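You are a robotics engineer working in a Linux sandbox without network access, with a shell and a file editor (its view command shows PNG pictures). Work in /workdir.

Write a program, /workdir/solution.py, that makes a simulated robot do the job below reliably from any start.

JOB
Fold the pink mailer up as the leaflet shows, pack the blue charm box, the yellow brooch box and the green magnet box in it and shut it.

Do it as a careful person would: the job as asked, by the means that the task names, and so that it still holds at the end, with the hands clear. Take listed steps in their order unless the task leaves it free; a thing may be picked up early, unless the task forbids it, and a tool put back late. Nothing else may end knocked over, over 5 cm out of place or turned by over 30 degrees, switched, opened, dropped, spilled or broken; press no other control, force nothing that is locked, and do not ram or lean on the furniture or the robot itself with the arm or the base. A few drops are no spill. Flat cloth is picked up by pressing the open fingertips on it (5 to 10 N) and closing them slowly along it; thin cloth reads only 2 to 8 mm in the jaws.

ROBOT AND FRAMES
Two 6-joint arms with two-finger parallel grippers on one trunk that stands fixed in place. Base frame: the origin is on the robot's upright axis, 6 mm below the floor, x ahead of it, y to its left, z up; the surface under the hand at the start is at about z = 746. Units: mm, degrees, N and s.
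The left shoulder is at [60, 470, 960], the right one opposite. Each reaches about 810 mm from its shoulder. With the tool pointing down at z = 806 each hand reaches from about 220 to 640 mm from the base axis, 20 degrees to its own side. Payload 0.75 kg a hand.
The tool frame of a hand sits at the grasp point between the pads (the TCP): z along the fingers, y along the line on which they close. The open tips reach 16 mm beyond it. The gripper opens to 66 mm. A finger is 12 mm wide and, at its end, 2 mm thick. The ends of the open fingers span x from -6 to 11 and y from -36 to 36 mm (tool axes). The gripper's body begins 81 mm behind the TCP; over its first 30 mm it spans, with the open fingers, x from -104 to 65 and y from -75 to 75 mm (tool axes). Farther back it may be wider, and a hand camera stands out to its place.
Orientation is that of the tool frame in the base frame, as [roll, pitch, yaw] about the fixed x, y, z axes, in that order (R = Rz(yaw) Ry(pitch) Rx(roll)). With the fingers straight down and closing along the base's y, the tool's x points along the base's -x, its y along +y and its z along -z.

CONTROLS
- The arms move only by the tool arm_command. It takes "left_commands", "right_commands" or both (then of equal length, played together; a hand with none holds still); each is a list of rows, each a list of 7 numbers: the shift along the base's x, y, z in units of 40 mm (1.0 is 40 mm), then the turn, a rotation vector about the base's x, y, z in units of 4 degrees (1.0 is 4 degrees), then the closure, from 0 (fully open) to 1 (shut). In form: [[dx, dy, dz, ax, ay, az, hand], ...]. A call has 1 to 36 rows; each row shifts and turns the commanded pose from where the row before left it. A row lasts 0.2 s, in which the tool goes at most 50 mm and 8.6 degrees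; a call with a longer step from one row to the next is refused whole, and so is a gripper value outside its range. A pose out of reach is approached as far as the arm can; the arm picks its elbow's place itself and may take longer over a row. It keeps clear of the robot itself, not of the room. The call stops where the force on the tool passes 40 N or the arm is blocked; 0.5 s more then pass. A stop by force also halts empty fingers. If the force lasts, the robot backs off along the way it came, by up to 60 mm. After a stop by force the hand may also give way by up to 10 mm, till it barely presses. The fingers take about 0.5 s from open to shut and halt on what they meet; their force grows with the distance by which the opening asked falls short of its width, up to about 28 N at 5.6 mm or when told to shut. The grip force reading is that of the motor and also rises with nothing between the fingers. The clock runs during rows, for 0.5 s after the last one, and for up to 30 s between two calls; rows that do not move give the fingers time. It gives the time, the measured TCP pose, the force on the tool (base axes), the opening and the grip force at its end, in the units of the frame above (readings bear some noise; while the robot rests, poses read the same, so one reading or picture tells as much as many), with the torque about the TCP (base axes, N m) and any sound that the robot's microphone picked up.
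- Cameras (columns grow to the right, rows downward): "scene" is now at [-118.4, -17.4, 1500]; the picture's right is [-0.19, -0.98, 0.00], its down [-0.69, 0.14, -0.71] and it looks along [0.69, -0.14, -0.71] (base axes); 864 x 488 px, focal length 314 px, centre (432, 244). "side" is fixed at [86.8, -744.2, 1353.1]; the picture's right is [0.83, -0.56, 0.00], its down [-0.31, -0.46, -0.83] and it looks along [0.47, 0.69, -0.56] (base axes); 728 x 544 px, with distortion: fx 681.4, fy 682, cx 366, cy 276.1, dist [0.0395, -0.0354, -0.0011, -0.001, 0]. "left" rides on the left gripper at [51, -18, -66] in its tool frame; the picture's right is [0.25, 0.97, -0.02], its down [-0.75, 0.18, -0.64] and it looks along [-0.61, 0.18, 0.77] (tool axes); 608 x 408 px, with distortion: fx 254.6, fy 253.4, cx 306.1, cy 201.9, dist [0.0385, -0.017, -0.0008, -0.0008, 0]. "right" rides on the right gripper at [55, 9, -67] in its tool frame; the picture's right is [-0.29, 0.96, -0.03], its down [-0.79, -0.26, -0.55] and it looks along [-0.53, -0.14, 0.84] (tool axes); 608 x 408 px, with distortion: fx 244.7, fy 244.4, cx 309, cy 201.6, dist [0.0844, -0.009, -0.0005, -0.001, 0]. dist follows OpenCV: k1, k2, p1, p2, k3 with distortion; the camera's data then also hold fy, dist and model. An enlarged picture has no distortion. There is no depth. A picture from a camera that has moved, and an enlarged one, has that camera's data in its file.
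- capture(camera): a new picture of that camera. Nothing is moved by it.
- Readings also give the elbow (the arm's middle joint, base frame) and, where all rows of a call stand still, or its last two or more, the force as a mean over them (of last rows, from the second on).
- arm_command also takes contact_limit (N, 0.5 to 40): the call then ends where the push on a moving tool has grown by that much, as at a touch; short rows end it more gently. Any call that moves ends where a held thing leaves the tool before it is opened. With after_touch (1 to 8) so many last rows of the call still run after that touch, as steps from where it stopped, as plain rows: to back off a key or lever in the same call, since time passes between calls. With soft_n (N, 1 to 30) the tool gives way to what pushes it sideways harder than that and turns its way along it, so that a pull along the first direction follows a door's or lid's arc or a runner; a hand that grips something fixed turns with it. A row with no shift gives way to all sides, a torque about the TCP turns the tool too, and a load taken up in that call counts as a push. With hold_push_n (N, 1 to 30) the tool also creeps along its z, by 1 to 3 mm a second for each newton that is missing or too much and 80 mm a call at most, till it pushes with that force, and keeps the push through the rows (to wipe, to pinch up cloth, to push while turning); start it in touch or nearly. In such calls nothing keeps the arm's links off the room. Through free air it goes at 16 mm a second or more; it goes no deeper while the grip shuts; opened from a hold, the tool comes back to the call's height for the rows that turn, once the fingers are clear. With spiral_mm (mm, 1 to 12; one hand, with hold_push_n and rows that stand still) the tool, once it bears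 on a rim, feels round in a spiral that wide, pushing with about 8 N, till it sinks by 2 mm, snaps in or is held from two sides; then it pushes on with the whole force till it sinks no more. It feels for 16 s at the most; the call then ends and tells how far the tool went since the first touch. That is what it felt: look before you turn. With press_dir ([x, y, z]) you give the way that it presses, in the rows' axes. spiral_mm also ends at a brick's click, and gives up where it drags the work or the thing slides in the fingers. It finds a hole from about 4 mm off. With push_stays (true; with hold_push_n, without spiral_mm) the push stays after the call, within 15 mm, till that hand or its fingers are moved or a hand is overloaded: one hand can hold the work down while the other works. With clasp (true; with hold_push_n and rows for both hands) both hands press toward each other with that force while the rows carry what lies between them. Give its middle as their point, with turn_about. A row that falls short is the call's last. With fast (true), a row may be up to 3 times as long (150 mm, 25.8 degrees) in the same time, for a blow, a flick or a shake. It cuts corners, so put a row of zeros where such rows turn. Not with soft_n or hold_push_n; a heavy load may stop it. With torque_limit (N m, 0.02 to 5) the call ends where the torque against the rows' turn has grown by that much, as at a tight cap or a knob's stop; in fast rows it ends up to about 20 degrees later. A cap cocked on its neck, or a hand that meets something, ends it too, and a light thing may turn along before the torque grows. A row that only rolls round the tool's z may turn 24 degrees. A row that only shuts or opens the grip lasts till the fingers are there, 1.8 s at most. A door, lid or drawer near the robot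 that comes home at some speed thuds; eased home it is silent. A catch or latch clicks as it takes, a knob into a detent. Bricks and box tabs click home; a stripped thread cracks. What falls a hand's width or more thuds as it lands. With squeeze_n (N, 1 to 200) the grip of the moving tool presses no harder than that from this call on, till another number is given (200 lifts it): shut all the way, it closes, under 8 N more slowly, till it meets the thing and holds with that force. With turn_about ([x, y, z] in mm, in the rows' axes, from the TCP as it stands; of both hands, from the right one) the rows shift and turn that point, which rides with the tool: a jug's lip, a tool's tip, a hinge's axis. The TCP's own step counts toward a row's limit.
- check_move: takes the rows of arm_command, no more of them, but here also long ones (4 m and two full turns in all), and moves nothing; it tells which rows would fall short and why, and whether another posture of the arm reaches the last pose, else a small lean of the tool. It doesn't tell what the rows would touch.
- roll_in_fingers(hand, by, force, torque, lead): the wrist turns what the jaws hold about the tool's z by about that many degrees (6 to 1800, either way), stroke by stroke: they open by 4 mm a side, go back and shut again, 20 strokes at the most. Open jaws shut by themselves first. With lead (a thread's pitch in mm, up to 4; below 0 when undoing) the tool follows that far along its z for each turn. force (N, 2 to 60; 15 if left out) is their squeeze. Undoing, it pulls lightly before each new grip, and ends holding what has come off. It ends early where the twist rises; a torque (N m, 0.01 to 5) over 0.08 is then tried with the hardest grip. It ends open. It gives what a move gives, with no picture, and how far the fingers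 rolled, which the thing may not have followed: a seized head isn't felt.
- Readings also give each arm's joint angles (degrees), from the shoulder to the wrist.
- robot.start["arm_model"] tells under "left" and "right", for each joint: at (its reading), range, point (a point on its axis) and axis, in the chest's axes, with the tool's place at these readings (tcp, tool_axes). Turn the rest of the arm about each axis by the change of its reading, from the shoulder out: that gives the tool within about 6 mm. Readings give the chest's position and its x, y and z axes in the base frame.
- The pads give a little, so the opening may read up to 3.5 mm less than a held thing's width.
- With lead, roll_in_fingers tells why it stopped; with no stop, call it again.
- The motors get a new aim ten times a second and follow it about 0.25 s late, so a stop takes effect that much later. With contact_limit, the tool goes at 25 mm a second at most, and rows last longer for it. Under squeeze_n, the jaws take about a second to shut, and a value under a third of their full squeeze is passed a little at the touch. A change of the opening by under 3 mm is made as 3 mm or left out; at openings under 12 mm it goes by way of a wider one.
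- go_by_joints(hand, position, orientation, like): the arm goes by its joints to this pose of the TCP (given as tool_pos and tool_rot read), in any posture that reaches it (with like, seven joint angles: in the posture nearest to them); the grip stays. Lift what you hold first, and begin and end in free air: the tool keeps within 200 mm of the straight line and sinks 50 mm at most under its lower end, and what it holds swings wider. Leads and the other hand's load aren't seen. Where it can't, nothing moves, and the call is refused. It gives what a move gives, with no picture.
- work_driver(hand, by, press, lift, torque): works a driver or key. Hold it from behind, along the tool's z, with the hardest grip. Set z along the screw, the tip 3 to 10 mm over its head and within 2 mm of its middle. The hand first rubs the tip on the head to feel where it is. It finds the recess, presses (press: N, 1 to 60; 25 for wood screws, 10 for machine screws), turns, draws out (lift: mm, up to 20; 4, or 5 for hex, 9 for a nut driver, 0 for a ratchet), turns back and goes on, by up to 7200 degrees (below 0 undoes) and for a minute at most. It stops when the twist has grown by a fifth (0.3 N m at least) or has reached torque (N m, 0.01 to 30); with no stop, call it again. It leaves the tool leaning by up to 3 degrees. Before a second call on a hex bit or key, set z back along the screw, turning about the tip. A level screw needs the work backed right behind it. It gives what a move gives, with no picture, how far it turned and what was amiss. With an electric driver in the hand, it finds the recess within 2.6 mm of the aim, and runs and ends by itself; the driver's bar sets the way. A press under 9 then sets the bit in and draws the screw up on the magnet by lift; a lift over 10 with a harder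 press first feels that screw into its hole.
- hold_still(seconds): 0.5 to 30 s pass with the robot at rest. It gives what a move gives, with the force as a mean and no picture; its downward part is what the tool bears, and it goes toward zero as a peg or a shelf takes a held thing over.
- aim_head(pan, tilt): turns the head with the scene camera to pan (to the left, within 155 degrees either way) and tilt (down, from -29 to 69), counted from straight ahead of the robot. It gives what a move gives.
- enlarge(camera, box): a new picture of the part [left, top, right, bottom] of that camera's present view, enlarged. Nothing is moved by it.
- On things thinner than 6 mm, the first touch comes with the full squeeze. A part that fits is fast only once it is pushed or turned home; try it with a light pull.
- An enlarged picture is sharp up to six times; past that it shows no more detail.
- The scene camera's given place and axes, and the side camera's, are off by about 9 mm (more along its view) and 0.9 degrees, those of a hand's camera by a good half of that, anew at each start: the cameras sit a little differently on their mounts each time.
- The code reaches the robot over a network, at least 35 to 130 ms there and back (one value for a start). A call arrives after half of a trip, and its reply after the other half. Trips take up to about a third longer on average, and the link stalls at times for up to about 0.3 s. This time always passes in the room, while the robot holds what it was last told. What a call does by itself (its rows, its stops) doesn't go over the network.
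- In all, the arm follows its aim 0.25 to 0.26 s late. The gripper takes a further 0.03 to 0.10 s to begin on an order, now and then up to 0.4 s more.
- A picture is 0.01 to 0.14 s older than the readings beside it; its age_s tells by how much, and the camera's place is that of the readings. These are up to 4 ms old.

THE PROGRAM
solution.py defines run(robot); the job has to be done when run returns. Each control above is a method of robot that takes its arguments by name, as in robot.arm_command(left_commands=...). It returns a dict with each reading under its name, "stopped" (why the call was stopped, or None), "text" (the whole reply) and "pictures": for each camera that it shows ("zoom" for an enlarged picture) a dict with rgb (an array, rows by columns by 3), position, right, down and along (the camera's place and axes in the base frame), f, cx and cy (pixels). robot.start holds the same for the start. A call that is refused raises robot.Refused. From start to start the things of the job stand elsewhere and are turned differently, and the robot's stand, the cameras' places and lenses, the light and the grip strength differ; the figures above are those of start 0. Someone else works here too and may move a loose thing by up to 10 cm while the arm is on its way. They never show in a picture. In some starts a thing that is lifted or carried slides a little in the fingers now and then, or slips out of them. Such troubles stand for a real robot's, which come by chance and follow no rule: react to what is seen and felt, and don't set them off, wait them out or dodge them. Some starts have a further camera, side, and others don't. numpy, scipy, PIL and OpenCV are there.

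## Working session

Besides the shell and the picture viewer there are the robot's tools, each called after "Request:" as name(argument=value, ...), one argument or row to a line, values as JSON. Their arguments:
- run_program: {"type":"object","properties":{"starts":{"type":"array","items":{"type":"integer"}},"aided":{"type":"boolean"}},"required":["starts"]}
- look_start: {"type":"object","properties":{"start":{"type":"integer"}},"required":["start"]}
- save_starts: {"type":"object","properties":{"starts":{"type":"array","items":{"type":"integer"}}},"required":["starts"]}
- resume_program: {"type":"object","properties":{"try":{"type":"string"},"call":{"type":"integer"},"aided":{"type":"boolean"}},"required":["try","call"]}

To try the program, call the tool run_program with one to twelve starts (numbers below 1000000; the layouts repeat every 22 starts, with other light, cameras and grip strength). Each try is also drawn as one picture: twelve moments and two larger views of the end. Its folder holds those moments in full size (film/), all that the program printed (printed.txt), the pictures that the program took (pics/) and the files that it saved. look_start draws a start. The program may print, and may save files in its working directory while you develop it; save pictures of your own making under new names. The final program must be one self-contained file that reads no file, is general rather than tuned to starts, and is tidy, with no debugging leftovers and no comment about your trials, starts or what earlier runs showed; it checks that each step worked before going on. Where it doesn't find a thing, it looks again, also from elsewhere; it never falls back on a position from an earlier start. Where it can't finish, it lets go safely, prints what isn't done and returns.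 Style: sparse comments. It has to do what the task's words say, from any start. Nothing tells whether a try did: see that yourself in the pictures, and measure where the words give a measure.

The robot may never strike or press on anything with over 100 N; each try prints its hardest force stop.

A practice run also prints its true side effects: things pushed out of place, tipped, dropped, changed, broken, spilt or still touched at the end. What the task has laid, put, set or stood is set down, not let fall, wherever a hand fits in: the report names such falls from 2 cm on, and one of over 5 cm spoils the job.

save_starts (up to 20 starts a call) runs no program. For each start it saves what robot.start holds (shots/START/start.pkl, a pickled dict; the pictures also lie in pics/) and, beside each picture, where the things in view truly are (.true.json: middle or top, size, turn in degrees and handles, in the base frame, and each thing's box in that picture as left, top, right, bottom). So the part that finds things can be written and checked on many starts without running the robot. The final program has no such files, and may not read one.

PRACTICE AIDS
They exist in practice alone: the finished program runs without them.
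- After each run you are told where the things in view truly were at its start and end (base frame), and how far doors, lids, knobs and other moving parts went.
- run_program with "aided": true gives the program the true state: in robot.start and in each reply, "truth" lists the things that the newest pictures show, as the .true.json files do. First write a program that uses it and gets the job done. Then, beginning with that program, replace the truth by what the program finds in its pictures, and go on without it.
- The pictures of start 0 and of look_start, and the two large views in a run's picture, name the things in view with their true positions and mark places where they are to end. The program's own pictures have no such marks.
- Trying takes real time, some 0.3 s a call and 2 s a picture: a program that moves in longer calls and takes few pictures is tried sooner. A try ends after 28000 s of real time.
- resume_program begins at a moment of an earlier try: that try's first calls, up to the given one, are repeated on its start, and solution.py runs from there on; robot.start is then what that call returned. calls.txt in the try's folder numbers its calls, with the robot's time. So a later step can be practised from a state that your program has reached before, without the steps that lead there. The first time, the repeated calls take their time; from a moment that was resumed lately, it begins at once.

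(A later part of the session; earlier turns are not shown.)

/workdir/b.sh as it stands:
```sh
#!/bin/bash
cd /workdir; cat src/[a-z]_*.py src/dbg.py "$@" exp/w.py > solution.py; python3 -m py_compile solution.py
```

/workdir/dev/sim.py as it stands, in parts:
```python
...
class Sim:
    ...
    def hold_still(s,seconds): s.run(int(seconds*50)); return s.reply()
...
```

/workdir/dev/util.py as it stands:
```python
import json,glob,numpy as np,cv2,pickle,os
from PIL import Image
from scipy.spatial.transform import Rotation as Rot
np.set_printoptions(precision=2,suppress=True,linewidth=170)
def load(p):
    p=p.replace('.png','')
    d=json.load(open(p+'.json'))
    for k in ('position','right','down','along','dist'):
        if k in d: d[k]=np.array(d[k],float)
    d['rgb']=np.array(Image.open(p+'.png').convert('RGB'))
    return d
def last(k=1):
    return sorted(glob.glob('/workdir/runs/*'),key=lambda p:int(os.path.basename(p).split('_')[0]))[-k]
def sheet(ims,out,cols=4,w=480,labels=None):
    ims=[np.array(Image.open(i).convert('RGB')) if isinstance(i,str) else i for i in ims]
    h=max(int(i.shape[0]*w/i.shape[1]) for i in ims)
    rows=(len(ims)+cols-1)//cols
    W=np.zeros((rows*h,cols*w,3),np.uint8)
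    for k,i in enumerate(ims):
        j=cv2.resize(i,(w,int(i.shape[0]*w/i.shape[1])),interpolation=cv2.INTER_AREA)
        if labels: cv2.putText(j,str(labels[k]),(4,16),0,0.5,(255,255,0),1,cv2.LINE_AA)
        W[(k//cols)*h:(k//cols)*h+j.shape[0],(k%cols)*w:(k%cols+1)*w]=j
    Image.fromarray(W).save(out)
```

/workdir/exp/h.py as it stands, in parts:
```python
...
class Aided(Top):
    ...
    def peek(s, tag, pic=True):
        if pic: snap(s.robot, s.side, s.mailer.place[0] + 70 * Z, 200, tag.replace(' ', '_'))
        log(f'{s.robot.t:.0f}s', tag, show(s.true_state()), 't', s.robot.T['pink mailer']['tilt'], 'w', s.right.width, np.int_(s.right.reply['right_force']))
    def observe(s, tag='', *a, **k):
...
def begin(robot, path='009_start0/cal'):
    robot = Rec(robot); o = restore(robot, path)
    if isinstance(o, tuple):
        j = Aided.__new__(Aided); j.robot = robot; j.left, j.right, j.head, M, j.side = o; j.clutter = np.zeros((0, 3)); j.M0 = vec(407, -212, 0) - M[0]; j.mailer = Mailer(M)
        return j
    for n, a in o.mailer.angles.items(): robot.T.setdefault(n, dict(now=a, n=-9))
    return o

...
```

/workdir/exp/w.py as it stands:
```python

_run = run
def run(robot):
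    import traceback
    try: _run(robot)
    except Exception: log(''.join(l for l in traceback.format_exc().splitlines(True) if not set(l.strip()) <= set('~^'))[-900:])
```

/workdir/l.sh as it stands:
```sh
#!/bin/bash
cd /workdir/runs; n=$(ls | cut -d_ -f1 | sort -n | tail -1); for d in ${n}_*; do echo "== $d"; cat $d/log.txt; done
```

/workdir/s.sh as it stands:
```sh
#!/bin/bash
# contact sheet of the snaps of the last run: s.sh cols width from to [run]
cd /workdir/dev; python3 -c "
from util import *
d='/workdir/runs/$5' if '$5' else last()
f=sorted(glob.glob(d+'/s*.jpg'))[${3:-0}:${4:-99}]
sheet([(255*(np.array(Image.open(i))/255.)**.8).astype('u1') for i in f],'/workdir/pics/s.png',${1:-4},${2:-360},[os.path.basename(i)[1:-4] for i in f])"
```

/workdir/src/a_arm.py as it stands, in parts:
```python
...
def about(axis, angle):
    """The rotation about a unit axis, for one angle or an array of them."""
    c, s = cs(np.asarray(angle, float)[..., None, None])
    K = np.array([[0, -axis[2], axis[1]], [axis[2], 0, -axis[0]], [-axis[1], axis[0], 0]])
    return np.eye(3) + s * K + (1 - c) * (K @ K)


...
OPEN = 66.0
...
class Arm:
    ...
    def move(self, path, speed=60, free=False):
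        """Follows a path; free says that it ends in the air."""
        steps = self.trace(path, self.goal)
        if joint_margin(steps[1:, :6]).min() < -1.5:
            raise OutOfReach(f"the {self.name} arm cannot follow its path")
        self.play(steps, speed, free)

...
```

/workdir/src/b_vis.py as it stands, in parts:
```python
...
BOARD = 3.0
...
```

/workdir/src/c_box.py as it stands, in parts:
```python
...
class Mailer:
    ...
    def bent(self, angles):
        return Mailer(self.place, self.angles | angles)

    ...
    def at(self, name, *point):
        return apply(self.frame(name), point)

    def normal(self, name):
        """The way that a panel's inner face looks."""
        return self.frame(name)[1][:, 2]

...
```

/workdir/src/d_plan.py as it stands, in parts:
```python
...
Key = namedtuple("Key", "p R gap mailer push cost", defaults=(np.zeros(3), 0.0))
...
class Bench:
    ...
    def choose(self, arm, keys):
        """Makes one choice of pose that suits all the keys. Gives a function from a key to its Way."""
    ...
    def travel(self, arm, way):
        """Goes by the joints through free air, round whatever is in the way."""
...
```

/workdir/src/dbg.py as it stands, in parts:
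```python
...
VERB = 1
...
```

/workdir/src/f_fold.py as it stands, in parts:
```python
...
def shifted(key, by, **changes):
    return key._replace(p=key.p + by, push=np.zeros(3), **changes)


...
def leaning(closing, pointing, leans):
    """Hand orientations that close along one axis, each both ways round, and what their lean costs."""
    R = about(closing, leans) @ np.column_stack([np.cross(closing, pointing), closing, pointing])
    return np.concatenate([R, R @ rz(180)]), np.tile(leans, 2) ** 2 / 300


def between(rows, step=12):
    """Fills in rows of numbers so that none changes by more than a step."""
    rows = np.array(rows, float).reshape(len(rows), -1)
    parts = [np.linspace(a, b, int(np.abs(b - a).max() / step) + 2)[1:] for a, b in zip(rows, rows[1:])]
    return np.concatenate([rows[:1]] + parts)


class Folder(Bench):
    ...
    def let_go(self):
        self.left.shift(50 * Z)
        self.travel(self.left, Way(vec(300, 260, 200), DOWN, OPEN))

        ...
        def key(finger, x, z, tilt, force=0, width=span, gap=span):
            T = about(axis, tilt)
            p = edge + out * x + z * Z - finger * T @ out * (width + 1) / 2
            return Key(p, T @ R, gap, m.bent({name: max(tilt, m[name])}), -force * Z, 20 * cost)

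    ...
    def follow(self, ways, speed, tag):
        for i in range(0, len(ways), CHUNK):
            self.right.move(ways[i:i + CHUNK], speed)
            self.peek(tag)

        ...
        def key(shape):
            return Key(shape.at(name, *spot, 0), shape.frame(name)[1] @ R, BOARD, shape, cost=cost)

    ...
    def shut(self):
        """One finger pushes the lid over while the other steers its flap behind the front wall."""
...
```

```bash
cd /workdir && cat src/d_plan.py src/f_fold.py
```

```text
# ---------------------------------------------------------------- planning

DECK_FRONT, DECK_TOP = 176, 105
TOO_DEAR = 350
# One moment of a motion: the poses to choose from, and the mailer's shape then.
Key = namedtuple("Key", "p R gap mailer push cost", defaults=(np.zeros(3), 0.0))
ATTITUDES = np.concatenate([
    rz(heading) @ ry(tilt) @ rz(np.arange(0, 360, 30 if tilt else 10)) @ DOWN for tilt in range(0, 101, 7)
    for heading in np.linspace(0, 360, 1 + int(36 * cs(tilt)[1]), endpoint=False)])


def way_of(key, i):
    return Way(np.broadcast_to(key.p, key.R.shape[:2])[i], key.R[i], key.gap, key.push)


def fan(axis, step=6):
    """All hand orientations that close along this axis."""
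    z = unit(np.cross(axis, vec(0.3, 0.5, 0.8)))
    z = unit(axis * axis[2] - Z + 1e-6 * z)
    R = about(axis, np.arange(0, 360, step)) @ np.column_stack([np.cross(axis, z), axis, z])
    return np.concatenate([R, R @ rz(180)])


def hand_balls(gap, side):
    """The hand as balls: centre, radius and the clearance wished for."""
    balls = []
    for back in (7, 13, 20, 28, 37, 47, 59, 73):
        r, y = 0.75 + 0.167 * back, gap / 2 + 1.25 + 0.27 * min(back, 66)
        for x in np.linspace(r - 5.2 - 0.367 * min(back, 68), 5.2 + 0.23 * back - r, 3):
            balls += [(x, s * y, -back, r, back / 7 - 3) for s in (1, -1)]
    balls += [(-3.5, y, -102, 18, 10) for y in range(-60, 61, 20)]
    balls += [(-16, 0, -124, 28, 12), (-60, 0, -133, 26, 12), (-96, 0, -133, 27, 12), (50, 14 * side, -96, 15, 10),
              (0, 0, -170, 36, 15), (0, 0, -212, 38, 15)]
    return np.array(balls)


def arm_balls(arm, q, gap):
    balls = hand_balls(gap, arm.side)
    p, R, _, places = chain(q + arm.zeros, arm.side)
    hand = p[..., None, :] + (balls[:, :3] + TIP) @ np.swapaxes(R, -1, -2)
    t = vec(0.17, 0.34, 0.5)[:, None]
    forearm = places[..., 3:4, :] * (1 - t) + places[..., 2:3, :] * t
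    return (apply(arm.base, np.concatenate([hand, forearm], -2)),
            np.r_[balls[:, 3], 32, 32, 32], np.r_[balls[:, 4], 15, 15, 15])


def awkwardness(q):
    return 0.1 * np.clip(12 - joint_margin(q), 0, None) ** 2 + 0.02 * np.clip(25 - np.abs(q[..., 4]), 0, None) ** 3


def line(a, b):
    """Small steps between two postures. Where the wrist is straight, only its bend changes."""
    if a[4] * b[4] < 0 and a[3] != b[3]:
        middle = a + (b - a) * a[4] / (a[4] - b[4])
        bend = np.eye(6)[4] * 12 * np.sign(a[4])
        return np.concatenate([line(a, middle + bend), line(middle + bend, middle - bend), line(middle - bend, b)])
    return np.linspace(a, b, int((np.abs(b - a) / [1.2, 1.2, 1.2, 3, 3, 5]).max()) + 2)


class Bench:
    """Both arms and what they have to keep clear of."""

    def __init__(self, robot):
        self.robot = robot
        self.left, self.right = Arm(robot, "left"), Arm(robot, "right")
        self.clutter = np.zeros((0, 3))
        self.mailer = None
        self.limit = TOO_DEAR

    def surroundings(self, arm, mailer):
        other = self.left if arm is self.right else self.right
        centres, radii, _ = arm_balls(other, other.goal, other.gap)
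        rays = unit(np.random.default_rng(0).normal(size=(40, 3)))
        skin = (centres[:, None] + (radii[:, None, None] + 6) * rays).reshape(-1, 3)
        return cKDTree(np.concatenate([skin, self.clutter] + ([mailer.cloud()] if mailer else [])))

    def crowding(self, arm, q, gap, tree, least=-9):
        """By how much each ball comes too near to anything."""
        centres, radii, wished = arm_balls(arm, q, gap)
        x, y, z = np.moveaxis(centres, -1, 0)
        room = np.min([tree.query(centres, eps=0.05, distance_upper_bound=55)[0] - BOARD / 2, z + 2,
                       np.maximum(x - DECK_FRONT - arm.base[0][0], z - DECK_TOP),
                       np.maximum(np.hypot(x - arm.shoulder[0], y - arm.shoulder[1]) - 90, z - 250)], axis=0)
        return np.clip(np.maximum(wished, least) + radii - room, 0, None)

    def rate(self, arm, key):
        q = arm.inverse(key.p, key.R)
        cost = np.where(joint_margin(q) > 0, awkwardness(q) + key.cost, np.inf)
        usable = np.flatnonzero(cost < TOO_DEAR)
        short = self.crowding(arm, q[usable], key.gap, self.surroundings(arm, key.mailer)) ** 2
        cost[usable] += short.max(-1, initial=0) + 0.1 * short.sum(-1)
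        return q, cost

    def choose(self, arm, keys):
        """Makes one choice of pose that suits all the keys. Gives a function from a key to its Way."""
        q, costs = map(np.array, zip(*(self.rate(arm, key) for key in keys)))
        motion = (np.diff(q, axis=0) ** 2).sum((0, 2)) / 200 + ((q[0] - arm.goal) ** 2).sum(1) / 5000
        best = (costs.sum(0) + motion).argmin()
        log_plan(self, arm, keys, [best] * len(keys), costs[:, best])
        if costs[:, best].max() > self.limit:
            raise OutOfReach(f"the {arm.name} hand has no clear way")
        self.limit = TOO_DEAR
        return lambda key: way_of(key, best)

    def first_of(self, action, options):
        """Does the action with the first option that leaves room enough, else with the least cramped one."""
        for self.limit in (60, 150, TOO_DEAR):
            for option in options:
                try:
                    return action(option)
                except OutOfReach:
                    continue
        raise OutOfReach("the hand has no clear way")

    def plan(self, arm, keys):
        """The best pose for each key, with little motion of the joints between them."""
        rated = [self.rate(arm, key) for key in keys]
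        shortlists = [np.argsort(cost)[:700] for _, cost in rated]
        total, links, last = np.zeros(1), [], arm.goal[None]
        for (q, cost), shortlist in zip(rated, shortlists):
            totals = cdist(q[shortlist], last, "sqeuclidean") / (200 if links else 5000) + total
            links.append(totals.argmin(1))
            total, last = totals.min(1) + cost[shortlist], q[shortlist]
        picks = [total.argmin()]
        for link in links[:0:-1]:
            picks.insert(0, link[picks[0]])
        picks = [shortlist[i] for shortlist, i in zip(shortlists, picks)]
        costs = [cost[i] for (_, cost), i in zip(rated, picks)]
        log_plan(self, arm, keys, picks, costs)
        if max(costs) > TOO_DEAR:
            raise OutOfReach(f"the {arm.name} hand has no clear way")
        return list(map(way_of, keys, picks))

    def travel(self, arm, way):
        """Goes by the joints through free air, round whatever is in the way."""
        goal, gap = arm.inverse(way.p, way.R), arm.gap if way.gap is None else way.gap
        for _ in range(4):
            steps = self.route(arm, arm.goal, goal, gap)
            extra = np.linspace(np.r_[arm.gap, arm.push], vec(gap, 0, 0, 0), len(steps))
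            arm.play(np.c_[steps, extra], 180, True)
            if np.abs(arm.joints - goal).max() < 20 and np.linalg.norm(arm.pose[0] - way.p) < 6:
                return
            log('   miss', arm.joints, goal, arm.pose[0] - way.p, arm.reply[arm.name + '_force'])
        raise Trouble(f"the {arm.name} hand does not get to its aim")

    def route(self, arm, start, goal, gap):
        tree, rng = self.surroundings(arm, self.mailer), np.random.default_rng(0)

        def price(a, b):
            q = line(a, b)
            short = self.crowding(arm, q, max(gap, arm.gap), tree, 14).max(-1)
            return len(q) + (short ** 2).sum() + awkwardness(q).sum() / 10

        nodes = [start, goal]
        if price(start, goal) > len(line(start, goal)) + 40:
            for t in np.resize([0, 1, 0.5, 0, 1, 0.25, 0.75], 120):
                p, R = arm.forward(start + (goal - start) * t)
                q = arm.inverse(p + rng.uniform([-70, -70, 20], [30, 70, 170]) - R[:, 2] * rng.uniform(0, 50), R)
                if len(nodes) < 22 and joint_margin(q) > 2 and price(q, q) < 5:
                    nodes.append(q)
        prices = [[price(a, b) + 5 if j < i else 0 for j, b in enumerate(nodes)] for i, a in enumerate(nodes)]
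        before = dijkstra(np.array(prices), directed=False, indices=1, return_predecessors=True)[1]
        steps, i = [], 0
        while i != 1:
            steps.append(line(nodes[i], nodes[before[i]]))
            i = before[i]
        steps = np.concatenate(steps)
        log_travel(self, arm, steps, gap, tree)
        return steps


# ---------------------------------------------------------------- handling card

def tilt_of(R):
    return np.degrees(np.arccos(np.clip(-R[..., 2, 2], -1, 1)))


def shifted(key, by, **changes):
    return key._replace(p=key.p + by, push=np.zeros(3), **changes)


def backed(key, distance, **changes):
    return shifted(key, -distance * key.R[..., 2], **changes)


def leaning(closing, pointing, leans):
    """Hand orientations that close along one axis, each both ways round, and what their lean costs."""
    R = about(closing, leans) @ np.column_stack([np.cross(closing, pointing), closing, pointing])
    return np.concatenate([R, R @ rz(180)]), np.tile(leans, 2) ** 2 / 300


def between(rows, step=12):
    """Fills in rows of numbers so that none changes by more than a step."""
    rows = np.array(rows, float).reshape(len(rows), -1)
    parts = [np.linspace(a, b, int(np.abs(b - a).max() / step) + 2)[1:] for a, b in zip(rows, rows[1:])]
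    return np.concatenate([rows[:1]] + parts)


class Folder(Bench):
    def shapes(self, names, rows):
        return [self.mailer.bent(dict(zip(names, row))) for row in between(rows)]

    def hold(self, s):
        """The left hand pins side s to the table, by its flat strip or by its finished wall."""
        m, arm = self.mailer, self.left
        if m[f"{SIDES[s]} outer wall"] > 45:
            spots, u, height, gap, force = [(89, 0)], -22, 66.5, 50, 16
        else:
            spots, u, height, gap, force = [(v, t) for v in (180, 190, 200, 208) for t in range(-36, 37, 6)], 0, BOARD, OPEN, 22
        R = np.concatenate([fan(rz(t) @ m.place[1] @ X) for _, t in spots])
        v, t = np.repeat(spots, len(R) // len(spots), axis=0).T
        cost = (v - v[0]) / 4 + np.abs(t) / 10 + 1e3 * (v + 33 * cs(np.abs(t))[1] > 216) + np.abs(tilt_of(R) - 45) / 5
        key = Key(apply(m.place, np.c_[0 * v + u, s * v, height + 5.2 * np.abs(R[:, 2, 0])]), R, gap, m, -force * Z, cost)
        keys = [shifted(key, 45 * Z), shifted(key, 10 * Z), shifted(key, 0 * Z), key]
        ways = list(map(self.choose(arm, keys), keys))
        self.travel(arm, ways[0])
        arm.move(ways[1:2], 50, True)
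        arm.move(ways[2:], 25)

    def let_go(self):
        self.left.shift(50 * Z)
        self.travel(self.left, Way(vec(300, 260, 200), DOWN, OPEN))

    def slide(self, x, y, swing):
        """Takes the mailer by its front wall and slides it over the table."""
        m, arm = self.mailer, self.right
        R, cost = leaning(X, -Z, np.arange(-45, 46, 5))
        spots = np.repeat([(-56.5, v, 44) for v in (-45, 45)], len(R), axis=0)
        keys = []
        for t in np.linspace(0, 1, 4 + int(abs(swing) / 12)):
            shape = m.moved((m.place[0] * (1 - t) + vec(x, y, 0) * t, rz(swing * t) @ m.place[1]))
            low, high = shape.corners()[:, 0].min(), shape.corners()[:, 0].max()
            shape = shape.moved((shape.place[0] + X * (max(0, 215 - low) - max(0, high - 610)), shape.place[1]))
            keys.append(Key(apply(shape.place, spots), shape.place[1] @ np.r_[R, R], BOARD, shape, cost=np.r_[cost, cost]))
        self.stroke([backed(keys[0], distance, gap=34) for distance in (60, 40, 0)], keys, keys[-1:], 0.5, True)

    def prise(self, name, edge, angle):
        """Pinches a flat panel between its edge and a fingertip pressed on the card, and rocks it up."""
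        m, arm, panel = self.mailer, self.right, PANELS[name]
        out, axis = m.place[1] @ panel.out, m.place[1] @ panel.axis
        R, cost = leaning(out, -Z, np.arange(-30, 31, 3))
        edge = m.at(name, *edge, -BOARD / 2) * [1, 1, 0]
        span = OPEN if panel.length < 58 else panel.length - 5  # a fingertip would wedge in the crease itself

        def key(finger, x, z, tilt, force=0, width=span, gap=span):
            T = about(axis, tilt)
            p = edge + out * x + z * Z - finger * T @ out * (width + 1) / 2
            return Key(p, T @ R, gap, m.bent({name: max(tilt, m[name])}), -force * Z, 20 * cost)

        def tip(finger):
            p, Q = arm.pose
            p = p + finger * Q[:, 1] * np.sign(Q[:, 1] @ out) * (arm.width + 1) / 2 - edge
            return p @ out, p[2]

        def go(speed, *keys, free=False):
            arm.move(map(pick, keys), speed, free)
            if VERB > 1: log('     ', vec(*tip(1)), vec(*tip(-1)), arm.width, arm.reply['right_finger_force'], arm.reply['right_force'])

        pick = self.choose(arm, [key(1, 4, 45, -7), key(1, 4, 0, -7), backed(key(-1, 3 - span, 5, angle), 25)]
                           + [key(-1, 3 - span, 3, tilt) for tilt in np.linspace(angle, 0, 4)])
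        self.travel(arm, pick(key(1, 4, 45, -7)))
        for beside in (4, 7, 10):
            go(40, key(1, beside, 20, -7), free=True)
            go(25, key(1, beside, 8, -7), free=True)
            go(20, key(1, beside, 0, -7), key(1, beside, 0, -7, 9))
            table = tip(1)[1]
            go(20, key(1, beside, table, -2.8, 9), key(-1, beside - span - 1, table + BOARD, 2, 13))
            x, card = tip(-1)
            if card > table + 1.3:
                break
        level = np.degrees((table + 0.5 - card) / span)
        for _ in range(3):
            go(20, key(-1, x, card, level, 11), key(-1, x, card, level, 16))
            if tip(1)[1] < table + 1.1:
                break
            level -= np.degrees((tip(1)[1] - table - 0.4) / span)

        def rocked(tilt, force=14, width=-x - 1, gap=-x - 20):
            c, s = np.multiply(cs(tilt), max(0, panel.length + x))
            return key(-1, min(x, -panel.length) + c, card + s, level + tilt, force, width, gap)

        arm.squeeze = 9
        arm.grip(-x - 20)
        go(2, rocked(3))
        go(50, *map(rocked, np.linspace(5, angle, 6)))
        self.peek("prised")
        arm.squeeze = 200
        go(40, rocked(angle, 0, span, OPEN), backed(rocked(angle, 0, span, OPEN), 25))

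    def follow(self, ways, speed, tag):
        for i in range(0, len(ways), CHUNK):
            self.right.move(ways[i:i + CHUNK], speed)
            self.peek(tag)

    def stroke(self, coming, there, back, dwell, grip=False, slow=0):
        """Comes up to the card, leads it there (the last keys slowly), lets the crease set and leads it back."""
        arm = self.right
        leaving = [backed(back[-1], distance, gap=26 if grip else back[-1].gap) for distance in (0, 45)]
        pick = self.choose(arm, coming + there + back + leaving)
        self.travel(arm, pick(coming[0]))
        arm.move([pick(coming[1])], 50, True)
        arm.move(map(pick, coming[2:]), 35)
        if grip:
            arm.grip(0)
        self.peek("met")
        self.follow(list(map(pick, there[:len(there) - slow])), 60, "there")
        if slow:
            self.follow(list(map(pick, there[-slow:])), 2.5, "slow")
        self.robot.hold_still(seconds=dwell)
        self.peek("set")
        self.follow(list(map(pick, back)), 60, "back")
        self.mailer = back[-1].mailer
        arm.move(map(pick, leaving), 60)

    def bend(self, name, spot, pointing, leans, names, there, back, dwell=8, scoop=None, push=None):
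        """Takes a panel by its faces and leads it there and back. A low one is first scooped up to an angle."""
        m, panel, gap = self.mailer, PANELS[name], 40 if scoop else 34
        R, cost = leaning(Z, pointing, leans)

        def key(shape):
            return Key(shape.at(name, *spot, 0), shape.frame(name)[1] @ R, BOARD, shape, cost=cost)

        keys = list(map(key, self.shapes(names, [[scoop if scoop and n == name else m[n] for n in names]] + there)))
        first = keys[0]
        coming = [backed(first, distance, gap=gap) for distance in (60, 40, 0)]
        if scoop:
            out = m.place[1] @ panel.out
            edge = vec(*spot, 0) + (panel.length - (vec(*spot, 0) - panel.origin) @ panel.out) * panel.out
            raised = shifted(first, first.mailer.normal(name) * (gap - BOARD) / 2, gap=gap)
            outside = (m.at(name, *edge) + 9 * out) * [1, 1, 0] + (2.5 + 5.2 * np.abs(first.R[:, 2, :1])) * Z
            low = shifted(raised, outside - first.p, mailer=m)
            coming = [shifted(low, 35 * Z), shifted(low, 10 * Z), low,
                      shifted(low, -(9 + m.at(name, *edge)[2]) * out), raised, first]
        if push:
            keys = [k._replace(push=-np.interp(k.mailer[names[0]], *push) * Z) for k in keys]
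        self.stroke(coming, keys, list(map(key, self.shapes(names, there[-1:] + back))), dwell, True, 2 * bool(push))

    def raise_front_wall(self):
        self.bend("front wall", (-101, -30), X, np.arange(-40, 41, 5), ["front wall"], [[128]], [[80]], 3, scoop=70)

    def press_front_wall(self, most=149):
        """Folds the raised wall so far over that it springs back to upright."""
        name = "front wall"

        def key(shape, clear=0):
            n = shape.normal(name)
            p = shape.at(name, -109, -30, -BOARD / 2 - clear) - (np.abs(n @ ATTITUDES) @ vec(5.2, 2, 0))[:, None] * n
            return Key(p, ATTITUDES, 0, shape, -np.interp(shape[name], [125, 150], [0, 9]) * Z, 3 - 3 * ATTITUDES[..., 2] @ n)

        self.stroke([key(self.mailer, clear) for clear in (30, 12, 0)],
                    list(map(key, self.shapes([name], [self.mailer[name], 140, most]))),
                    [key(shape, 4) for shape in self.shapes([name], [most - 6, 86])], 7, slow=2)

    def fold_back_wall(self, most=154):
        """Leads the back wall by the lid, which is bent back out of the way by it."""
        self.bend("right lid wing", (182, -106), Y, np.arange(-40, 41, 5), ["back wall", "lid", "right lid wing"],
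                  [(10, 14, 45), (45, 18, 45), (75, 8, 10), (105, -25, 0), (140, -70, 0), (most, 68 - most, 0)],
                  [(125, -70, -5), (96, -50, -8)], 7, scoop=45, push=([95, 115, 150], [2, 7, 10]))

    def fold_ear(self, s, end, most=152):
        names = [f"{ENDS[end]} wall", f"{SIDES[s]} {ENDS[end]} ear"]
        self.first_of(lambda angle: self.bend(
            names[1], (98 * end, 124 * s), -end * X, s * end * np.arange(-30, 86, 5), names,
            [(90, self.mailer[names[1]] + 20), (90, angle)], [(92, angle * 0.6)], 8 if angle > 90 else 3),
            [angle for angle in (most, 80, 60, 40) if angle > self.mailer[names[1]] + 40])

    def raise_side(self, s):
        names = [f"{SIDES[s]} {part}" for part in ("outer wall", "wall top", "inner wall")]
        self.bend(names[2], (0, 198 * s), -s * Y, np.arange(-40, 41, 5), names, [(20, 8, 42), (84, 9, 36)], [(50, 2, 22)], 4, scoop=50)

    def roll_side(self, s):
        """One finger tips the inner wall over the ears; both then pinch it and draw its tabs down into the slots."""
        m, arm = self.mailer, self.right
        names = [f"{SIDES[s]} {part}" for part in ("outer wall", "wall top", "inner wall")]
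        out, clicks = s * m.place[1] @ Y, arm.clicks
        R, cost = leaning(out, -Z, np.arange(-30, 31, 5))

        def key(outer, top, inner, along, tilt):
            shape, T = m.bent(dict(zip(names, (outer, top, inner)))), about(np.cross(Z, out), tilt)
            tip = shape.at(names[2], 0, s * (163.2 + along), -BOARD / 2)
            gap = min(OPEN, (m.at("bottom", 0, s * 95, 0) - tip) @ out + 2 * max(0, tilt + 3))
            return Key(tip + T @ out * gap / 2, T @ R, gap, shape, cost=3 * cost)

        keys = [key(*row) for row in between([
            (*(m[n] for n in names), 32, 55), (90, 4, 24, 32, 45), (90, 30, 30, 34, 28), (90, 60, 36, 41, 10),
            (90, 95, 45, 50, -6), (90, 85, 75, 43, -6), (90, 70, 110, 42, -3)], 10)]
        keys = [shifted(keys[0], d * out) for d in (40, 18)] + keys
        leaving = [backed(keys[-1], d, gap=40) for d in (0, 50)]
        pick = self.choose(arm, keys + leaving)
        self.travel(arm, pick(keys[0]))
        arm.move([pick(keys[1])], 50, True)
        self.follow(list(map(pick, keys[2:-8])), 40, "roll")
        self.follow(list(map(pick, keys[-8:])), 20, "roll")
        arm.grip(0)
        self.peek("pinched")
        pinch = keys[-1]._replace(gap=0)
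        if arm.width > 13:  # the tabs have caught on the floor
            arm.move([pick(key(90, 70, 110, 42, 8)._replace(p=pinch.p, gap=0)), pick(pinch)])
        for arm.squeeze, down, push in ((6, 2, 6), (9, 5, 13), (12, 8, 20)):
            if arm.clicks < clicks + 2:
                arm.move([pick(pinch._replace(p=pinch.p - down * Z, push=-push * Z))], 10)
                self.peek("pushed")
        arm.squeeze = 200
        arm.move([Way(*arm.pose, 40), pick(leaving[-1])], 60)

    def fold_wing(self, s, most=152):
        """At the end of this stroke the hand presses the flap back a little."""
        names, flap = [f"{SIDES[s]} lid wing", "tuck flap"], self.mailer["tuck flap"]
        self.bend(names[0], (192, 120 * s), -X, s * np.arange(15, 61, 5), names,
                  [(most - 24, flap), (most, -28)], [(most - 24, flap), (most * 0.6, flap)])

    def fold_flap(self):
        self.first_of(lambda o: self.bend("tuck flap", (268, 30 * o[1]), -X, o[1] * np.arange(0, 61, 5), ["tuck flap"],
                                          [[o[0]]], [[o[0] * 0.6]]), [(a, s) for a in (135, 120) for s in SIDES])

    def shut(self):
        """One finger pushes the lid over while the other steers its flap behind the front wall."""
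        m, arm = self.mailer, self.right
        ahead = -m.place[1] @ X
        R, cost = leaning(ahead, -Z, np.arange(-40, 41, 5))

        def key(lid, flap, tilt, gap):
            shape, T = m.bent({"lid": lid, "tuck flap": flap}), about(np.cross(ahead, Z), tilt)
            return Key(shape.at("lid", 197, 0, -BOARD / 2) + T @ ahead * (gap + 2) / 2, T @ R, gap, shape, cost=cost)

        flap = m["tuck flap"]
        tipping, tucking = ([key(*row) for row in between(rows)] for rows in (
            [(m["lid"], flap, 68, 0), (28, flap, 68, 0), (28, flap, 68, 54), (28, flap, 22, 54), (30, 112, 20, 33)],
            [(40, 118, 10, 31), (56, 120, -2, 30), (70, 110, -8, 32), (73, 100, 0, OPEN), (90, 90, 8, OPEN)]))
        keys = [shifted(tipping[0], -d * m.normal("lid")) for d in (30, 14)] + tipping + tucking
        pick = self.choose(arm, keys + [shifted(keys[-1], 80 * Z)])
        self.travel(arm, pick(keys[0]))
        arm.move([pick(keys[1])], 50, True)
        self.follow(list(map(pick, tipping)), 40, "tip")
        self.let_go()
        self.follow(list(map(pick, tucking)), 40, "tuck")
        for push in (4, 10, 18):
            arm.move([pick(keys[-1]._replace(push=-push * Z))])
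            self.peek("pushed")
        self.robot.hold_still(seconds=10)
        arm.move([pick(shifted(keys[-1], 80 * Z))], 30)
```

Request:
resume_program(
  try="050_start0",
  call=345,
  aided=true,
)

```text
start 0: the program ran to its end; ended at 854 s after 69 calls; force stops 0; side effects: mailer right side is still touched; picture: runs/051_start0/film.png
truly, at the start (base frame, mm): pink mailer middle [407.0, -212.0, 747.0], turned -87.0 degrees; blue charm box middle [514.0, 93.0, 759.0], turned -51.0 degrees; pink mailer inside top [411.0, -212.0, 749.0], turned -87.0 degrees; yellow brooch box middle [340.0, 71.0, 759.0], turned -22.0 degrees; green magnet box middle [420.0, 90.0, 759.0], turned 131.0 degrees; white order tray middle [423.0, 79.0, 752.0], turned -85.0 degrees; pink mailer left inner wall middle [397.0, -18.0, 747.0], turned to 0.0 degrees (shut 90.0, open 0.0); pink mailer left wall top middle [398.0, -52.0, 747.0], turned to 0.0 degrees (shut 90.0, open 0.0); pink mailer left outer wall middle [400.0, -87.0, 747.0], turned to -0.0 degrees (shut 90.0, open 0.0); pink mailer left front ear middle [314.0, -102.0, 747.0], turned to -0.0 degrees (shut 90.0, open 0.0); pink mailer front wall middle [320.0, -217.0, 747.0], turned to 0.0 degrees (shut 90.0, open 0.0); pink mailer left back ear middle [487.0, -92.0, 747.0], turned to 0.0 degrees (shut 90.0, open 0.0); apple doll arm middle [542.0, 261.0, 767.0], turned -87.0 degrees; pink mailer right front ear middle [327.0, -332.0, 747.0], turned to -0.0 degrees (shut 90.0, open 0.0); pink mailer right outer wall middle [414.0, -337.0, 747.0], turned to -0.0 degrees (shut 90.0, open 0.0); pink mailer back wall middle [495.0, -207.0, 747.0], turned to -0.0 degrees (shut 90.0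, open 0.0)
truly, at the end (base frame, mm): pink mailer middle [433.0, -192.0, 747.0], turned 85.0 degrees; blue charm box middle [514.0, 94.0, 759.0], turned -51.0 degrees; pink mailer inside top [429.0, -191.0, 749.0], turned 85.0 degrees; yellow brooch box middle [340.0, 73.0, 759.0], turned -23.0 degrees; green magnet box middle [420.0, 91.0, 759.0], turned 130.0 degrees; pink mailer right wall top middle [441.0, -102.0, 811.0], turned to 80.0 degrees (shut 90.0, open 0.0); pink mailer right front ear middle [473.0, -105.0, 777.0], turned to 89.5 degrees (shut 90.0, open 0.0); pink mailer right outer wall middle [442.0, -99.0, 779.0], turned to 89.7 degrees (shut 90.0, open 0.0); pink mailer right inner wall middle [441.0, -106.0, 780.0], turned to 99.3 degrees (shut 90.0, open 0.0); pink mailer lid middle [344.0, -183.0, 854.0], turned to -37.7 degrees (shut 90.0, open 0.0); pink mailer tuck flap middle [327.0, -182.0, 921.0], turned to 70.1 degrees (shut 90.0, open 0.0); pink mailer right lid wing middle [370.0, -103.0, 868.0], turned to 88.8 degrees (shut 90.0, open 0.0); pink mailer left lid wing middle [355.0, -268.0, 868.0], turned to 87.2 degrees (shut 90.0, open 0.0); pink mailer front wall middle [489.0, -197.0, 779.0], turned to 90.2 degrees (shut 90.0, open 0.0); pink mailer back wall middle [377.0, -186.0, 779.0], turned to 90.6 degrees (shut 90.0, open 0.0); pink mailer left back ear middle [393.0, -279.0, 777.0], turned to 89.5 degrees (shut 90.0, open 0.0)
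truly, parts that move: pink mailer left inner wall turns from 90 (shut) to 0 (open) degrees: 0 at the start, 0 to 111.1 on the way, 99 at the end; pink mailer left wall top turns from 90 (shut) to 0 (open) degrees: 0 at the start, -0.4 to 98.9 on the way, 80.3 at the end; pink mailer left outer wall turns from 90 (shut) to 0 (open) degrees: -0 at the start, -0 to 90.4 on the way, 89.6 at the end; pink mailer left front ear turns from 90 (shut) to 0 (open) degrees: -0 at the start, -31.3 to 149.7 on the way, 89.5 at the end; pink mailer front wall turns from 90 (shut) to 0 (open) degrees: 0 at the start, 0 to 91.1 on the way, 90.2 at the end; pink mailer left back ear turns from 90 (shut) to 0 (open) degrees: 0 at the start, -44.3 to 151.4 on the way, 89.5 at the end; pink mailer right front ear turns from 90 (shut) to 0 (open) degrees: -0 at the start, -0 to 90.7 on the way, 89.5 at the end; pink mailer right outer wall turns from 90 (shut) to 0 (open) degrees: -0 at the start, -0 to 90.5 on the way, 89.7 at the end
```

```bash
cd /workdir && ./l.sh
```

```text
== 051_start0
724s go (423,-235) y-172 lid=-33 Rw=19 t 0 w 39.9 [-1 -1 -7]
      call 349
   plan r 0@-180 0@-180 0@-180 0@-180 0@-180 0@-180 0@-180
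734s met (422,-235) y-172 lid=-32 Rw=19 t 0 w 1.9 [2 1 3]
736s there (430,-192) y174 lid=-33 Rw=19 t 0 w 1.9 [-13 -10   0]
737s set (430,-192) y174 lid=-33 Rw=19 t 0 w 1.9 [-13 -10   0]
738s back (430,-192) y174 lid=-33 Rw=19 t 0 w 1.9 [-12 -11   0]
741s slid (430,-192) y174 lid=-33 Rw=19 t 0 w 25.8 [-1  0 -4]
      call 363
   plan l 78@84 78@84:27 78@84 78@84
752s held (430,-194) y174 lid=-33 Rw=19 t 0 w 25.8 [-1  0 -4]
      call 368
   plan r 49@-128 44@-121 14@-70 17@68 36@99:222[17/28 rail(298,-139,189)] 36@99:222 19@71 8@-0
763s met (430,-194) y174 lid=-32 Rw=19 t 0 w 1.9 [-5  0  2]
770s there (431,-195) y175 lid=-35 tuck=-20 Lw=146 Rw=19 t 1 w 2.1 [1 1 3]
778s set (431,-195) y175 lid=-35 tuck=-20 Lw=147 Rw=19 t 1 w 2.1 [1 1 3]
781s back (431,-195) y175 lid=-34 tuck=-9 Lw=90 Rw=19 t 1 w 1.9 [8 6 0]
784s w (431,-195) y175 lid=-34 tuck=-9 Lw=87 Rw=19 t 0 w 25.8 [-2 -1 -6]
      call 382
   plan r 34@129 29@127 12@139 20@-136 30@-137:284[16/27 rail(272,-201,193)] 30@-137:284 16@-139 9@178
793s met (431,-195) y175 lid=-34 tuck=-9 Lw=87 Rw=19 t 0 w 1.9 [3 7 0]
798s there (431,-195) y175 lid=-37 tuck=-31 Lw=87 Rw=149 t 0 w 2.1 [3 6 3]
807s set (431,-195) y175 lid=-37 tuck=-31 Lw=87 Rw=149 t 0 w 2.1 [3 6 3]
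810s back (431,-195) y175 lid=-36 tuck=-15 Lw=87 Rw=92 t 0 w 1.9 [-8 -9  2]
813s w (431,-195) y175 lid=-36 tuck=-15 Lw=87 Rw=89 t 0 w 25.8 [ 0 -1 -5]
      call 396
   plan r 57@-148 48@-142 31@-83 59@-41 98@-35:363[16/25 rail(423,-272,73)] 70@-37 53@-44
   plan r 51@175 39@175 27@175:inf[5/25 q6=178] 7@-5 53@-5 100@-5:inf 67@-5:inf 46@-5
   plan r 53@-160 53@-160 21@-110 44@-35 85@-25 58@-29 41@-36
823s met (431,-195) y175 lid=-36 tuck=-15 Lw=87 Rw=89 t 0 w 1.9 [-4 -7  3]
830s there (431,-195) y175 lid=-35 tuck=119 Lw=87 Rw=89 t 0 w 1.9 [-12  -6   4]
839s set (431,-195) y174 lid=-34 tuck=119 Lw=87 Rw=89 t 0 w 1.9 [-12  -6   4]
841s back (431,-195) y174 lid=-35 tuck=72 Lw=87 Rw=89 t 0 w 1.9 [12  4  0]
844s f (431,-195) y174 lid=-35 tuck=70 Lw=87 Rw=89 t 0 w 26.2 [-11  -3  -2]
      call 410
   plan r 69@153:288[0/33 rail(200,-132,90)] 69@153 69@153 38@141 28@127 21@63 21@105
   travel short 19.94
   ! 66 ["right hand out of reach, approached as far as the arm can: row 25 (row 25: the arm would meet the robot's body; short by 4.0 mm and 1.0 degrees)"]
   miss [ 81.3  32.9 110.1 -66.3  82.5  47.6] [ 81.4  34.  109.9 -67.   82.   48.8] [-0.5 -2.9  6.4] [0.7, 4.4, 2.7]
   travel short 19.94
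   ! 67 ["right hand out of reach, approached as far as the arm can: row 1 (row 1: the arm would meet the robot's body; short by 6.0 mm and 1.0 degrees)"]
   miss [ 81.3  32.9 110.1 -66.3  82.5  47.6] [ 81.4  34.  109.9 -67.   82.   48.8] [-0.5 -2.9  6.4] [1.3, 3.5, 3.1]
   travel short 19.94
   ! 68 ["right hand out of reach, approached as far as the arm can: row 1 (row 1: the arm would meet the robot's body; short by 8.0 mm and 1.0 degrees)"]
   miss [ 81.3  32.9 110.1 -66.3  82.5  47.6] [ 81.4  34.  109.9 -67.   82.   48.8] [-0.5 -2.9  6.4] [0.5, 3.8, 3.9]
   travel short 19.94
   ! 69 ["right hand out of reach, approached as far as the arm can: row 1 (row 1: the arm would meet the robot's body; short by 8.0 mm and 1.0 degrees)"]
   miss [ 81.3  32.9 110.1 -66.3  82.5  47.6] [ 81.4  34.  109.9 -67.   82.   48.8] [-0.5 -2.9  6.4] [0.4, 3.0, 2.5]
Traceback (most recent call last):
  File "solution.py", line 1273, in run
    try: _run(robot)
  File "solution.py", line 1268, in run
    j.shut(); j.observe('shut')
  File "solution.py", line 1141, in shut
    self.travel(arm, pick(keys[0]))
  File "solution.py", line 853, in travel
    raise Trouble(f"the {arm.name} hand does not get to its aim")
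<run_path>.Trouble: the right hand does not get to its aim
```

```bash
cd /workdir && python3 - <<'E'
s=open('src/f_fold.py').read()
s=s.replace('''        def key(lid, flap, tilt, gap):
            shape, T = m.bent({"lid": lid, "tuck flap": flap}), about(np.cross(ahead, Z), tilt)
            return Key(shape.at("lid", 197, 0, -BOARD / 2) + T @ ahead * (gap + 2) / 2, T @ R, gap, shape, cost=cost)
''','''        def key(lid, flap, tilt, gap):
            shape, T = m.bent({"lid": lid, "tuck flap": flap}), about(np.cross(ahead, Z), tilt)
            tip = shape.at("lid", np.interp(lid, [-35, 15], [218, 197]), 0, -BOARD / 2)
            return Key(tip + T @ ahead * (gap + 2) / 2, T @ R, gap, shape, cost=cost)
''').replace('[(m["lid"], flap, 68, 0), (28, flap, 68, 0)','[(m["lid"], flap, 40, 0), (28, flap, 68, 0)').replace('keys = [shifted(tipping[0], -d * m.normal("lid")) for d in (30, 14)]','keys = [shifted(tipping[0], -d * ahead) for d in (30, 14)]')
open('src/f_fold.py','w').write(s)
E
cat > exp/e.py <<'E'
def run(robot):
    global CHUNK, VERB; VERB = 1
    j = begin(robot, '051_start0/c410'); a=j.right
    CHUNK=4
    j.shut(); j.observe('shut')
E
./b.sh exp/h.py exp/e.py
```

```text
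(no output)
```

Request:
resume_program(
  try="051_start0",
  call=410,
  aided=true,
)

```text
start 0: the program ran to its end; ended at 900 s after 30 calls; force stops 0; side effects: none; picture: runs/052_start0/film.png
truly, at the start (base frame, mm): pink mailer middle [407.0, -212.0, 747.0], turned -87.0 degrees; blue charm box middle [514.0, 93.0, 759.0], turned -51.0 degrees; pink mailer inside top [411.0, -212.0, 749.0], turned -87.0 degrees; yellow brooch box middle [340.0, 71.0, 759.0], turned -22.0 degrees; green magnet box middle [420.0, 90.0, 759.0], turned 131.0 degrees; white order tray middle [423.0, 79.0, 752.0], turned -85.0 degrees; pink mailer left inner wall middle [397.0, -18.0, 747.0], turned to 0.0 degrees (shut 90.0, open 0.0); pink mailer left wall top middle [398.0, -52.0, 747.0], turned to 0.0 degrees (shut 90.0, open 0.0); pink mailer left outer wall middle [400.0, -87.0, 747.0], turned to -0.0 degrees (shut 90.0, open 0.0); pink mailer left front ear middle [314.0, -102.0, 747.0], turned to -0.0 degrees (shut 90.0, open 0.0); pink mailer front wall middle [320.0, -217.0, 747.0], turned to 0.0 degrees (shut 90.0, open 0.0); pink mailer left back ear middle [487.0, -92.0, 747.0], turned to 0.0 degrees (shut 90.0, open 0.0); apple doll arm middle [542.0, 261.0, 767.0], turned -87.0 degrees; pink mailer right front ear middle [327.0, -332.0, 747.0], turned to -0.0 degrees (shut 90.0, open 0.0); pink mailer right outer wall middle [414.0, -337.0, 747.0], turned to -0.0 degrees (shut 90.0, open 0.0); pink mailer back wall middle [495.0, -207.0, 747.0], turned to -0.0 degrees (shut 90.0, open 0.0)
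truly, at the end (base frame, mm): pink mailer middle [442.0, -191.0, 747.0], turned 84.0 degrees; blue charm box middle [514.0, 94.0, 759.0], turned -51.0 degrees; pink mailer inside top [438.0, -191.0, 749.0], turned 84.0 degrees; yellow brooch box middle [340.0, 73.0, 759.0], turned -23.0 degrees; green magnet box middle [420.0, 91.0, 759.0], turned 130.0 degrees; pink mailer tuck flap middle [504.0, -198.0, 862.0], turned to 53.3 degrees (shut 90.0, open 0.0); pink mailer lid middle [432.0, -190.0, 841.0], turned to 54.9 degrees (shut 90.0, open 0.0); pink mailer right lid wing middle [455.0, -110.0, 822.0], turned to 88.8 degrees (shut 90.0, open 0.0); pink mailer left lid wing middle [436.0, -274.0, 822.0], turned to 88.3 degrees (shut 90.0, open 0.0); pink mailer front wall middle [498.0, -198.0, 779.0], turned to 90.9 degrees (shut 90.0, open 0.0); pink mailer right wall top middle [452.0, -102.0, 811.0], turned to 80.0 degrees (shut 90.0, open 0.0); pink mailer left wall top middle [432.0, -281.0, 811.0], turned to 80.3 degrees (shut 90.0, open 0.0); pink mailer right inner wall middle [452.0, -106.0, 780.0], turned to 99.2 degrees (shut 90.0, open 0.0); pink mailer right outer wall middle [452.0, -99.0, 779.0], turned to 89.7 degrees (shut 90.0, open 0.0); pink mailer back wall middle [386.0, -185.0, 779.0], turned to 91.2 degrees (shut 90.0, open 0.0); pink mailer left inner wall middle [432.0, -277.0, 780.0], turned to 99.0 degrees (shut 90.0, open 0.0)
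truly, parts that move: pink mailer left inner wall turns from 90 (shut) to 0 (open) degrees: 0 at the start, 0 to 99 on the way, 99 at the end; pink mailer left wall top turns from 90 (shut) to 0 (open) degrees: 0 at the start, 0 to 80.3 on the way, 80.3 at the end; pink mailer left outer wall turns from 90 (shut) to 0 (open) degrees: -0 at the start, -0 to 89.6 on the way, 89.6 at the end; pink mailer left front ear turns from 90 (shut) to 0 (open) degrees: -0 at the start, -0 to -0 on the way, -0 at the end; pink mailer front wall turns from 90 (shut) to 0 (open) degrees: 0 at the start, 0 to 91.2 on the way, 90.9 at the end; pink mailer left back ear turns from 90 (shut) to 0 (open) degrees: 0 at the start, 0 to 89.5 on the way, 89.5 at the end; pink mailer right front ear turns from 90 (shut) to 0 (open) degrees: -0 at the start, -0 to 89.5 on the way, 89.5 at the end; pink mailer right outer wall turns from 90 (shut) to 0 (open) degrees: -0 at the start, -0 to 90.4 on the way, 89.7 at the end
```

```bash
cd /workdir && ./l.sh && ./s.sh 4 340
```

```text
== 052_start0
   plan r 40@166 45@167 54@168 68@169 34@165 21@160 9@26 9@142
854s tip (431,-195) y175 lid=-5 tuck=70 Lw=87 Rw=89 t 0 w 0.0 [-1  1  3]
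856s tip (431,-195) y175 lid=24 tuck=70 Lw=87 Rw=89 t 0 w 8.4 [-3 -3 -3]
858s tip (431,-195) y175 lid=25 tuck=70 Lw=87 Rw=89 t 0 w 52.5 [-1 -1 -6]
863s tip (431,-195) y175 lid=29 tuck=75 Lw=87 Rw=89 t 0 w 52.5 [-7 -7  0]
865s tip (431,-195) y175 lid=29 tuck=106 Lw=87 Rw=89 t 0 w 34.6 [0 0 6]
876s tuck (429,-193) y175 lid=59 tuck=103 Lw=88 Rw=89 t 1 w 32.1 [-12  -7   4]
878s tuck (438,-192) y175 lid=68 tuck=70 Lw=89 Rw=89 t 0 w 65.9 [11 10  1]
880s tuck (439,-193) y175 lid=84 tuck=64 Lw=89 Rw=89 t 0 w 65.9 [9 6 2]
881s pushed (439,-193) y175 lid=86 tuck=52 Lw=89 Rw=89 t 0 w 65.3 [ 4  2 11]
883s pushed (439,-193) y175 lid=87 tuck=46 Lw=89 Rw=89 t 0 w 64.9 [ 6  3 17]
885s pushed (439,-193) y175 lid=87 tuck=41 Lw=89 Rw=89 t 0 w 64.0 [14  6 30]
900s shut (440,-194) y174 lid=55 tuck=53 Lw=88 Rw=89 t 0 w 65.9 [-2 -1 -6]
      call 440
```

View /workdir/pics/s.png

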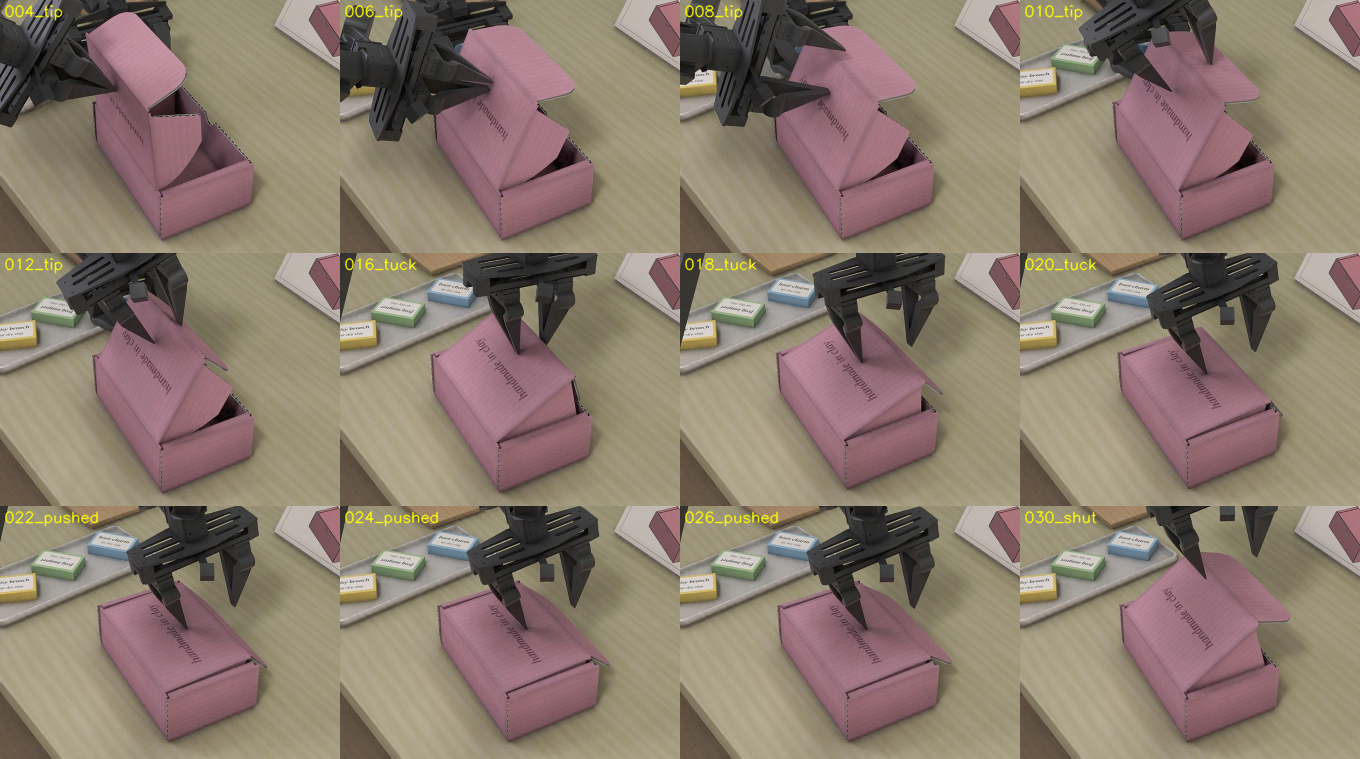

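```bash
cd /workdir && python3 - <<'E'
s=open('src/f_fold.py').read()
i=s.index('    def shut(self):')
s=s[:i]+'''    def shut(self):
        """One finger pushes the lid over while the other steers its flap behind the front wall."""
        m, arm = self.mailer, self.right
        ahead = -m.place[1] @ X
        R, cost = leaning(ahead, -Z, np.arange(-40, 41, 5))

        def key(lid, flap, tilt, gap):
            shape, T = m.bent({"lid": lid, "tuck flap": flap}), about(np.cross(ahead, Z), tilt)
            tip = shape.at("lid", np.interp(lid, [-35, 0, 25], [218, 205, 180]), 0, -BOARD / 2)
            return Key(tip + T @ ahead * (gap + 2) / 2, T @ R, gap, shape, cost=cost)

        flap = m["tuck flap"]
        tipping, tucking = ([key(*row) for row in between(rows)] for rows in (
            [(m["lid"], flap, 40, 0), (30, flap, 72, 0), (30, flap, 72, OPEN), (30, flap, 36, OPEN), (30, 118, 16, 47)],
            [(40, 122, 6, 44), (60, 122, -14, 44), (69, 114, -12, 44), (70, 100, 26, 44), (90, 90, 8, 44)]))
        keys = [shifted(tipping[0], -d * ahead) for d in (30, 14)] + tipping + tucking
        pick = self.choose(arm, keys + [shifted(keys[-1], 80 * Z)])
        self.travel(arm, pick(keys[0]))
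        arm.move([pick(keys[1])], 50, True)
        self.follow(list(map(pick, tipping)), 40, "tip")
        self.let_go()
        self.follow(list(map(pick, tucking)), 40, "tuck")
        for push in (4, 10, 18):
            arm.move([pick(keys[-1]._replace(push=-push * Z))])
            self.peek("pushed")
        self.robot.hold_still(seconds=10)
        arm.move([pick(shifted(keys[-1], 80 * Z))], 30)
'''
open('src/f_fold.py','w').write(s)
E
sed -i 's/CHUNK=4/CHUNK=3/' exp/e.py; echo "    j.robot.hold_still(seconds=30); j.observe('later')" >> exp/e.py
./b.sh exp/h.py exp/e.py
```

```text
(no output)
```

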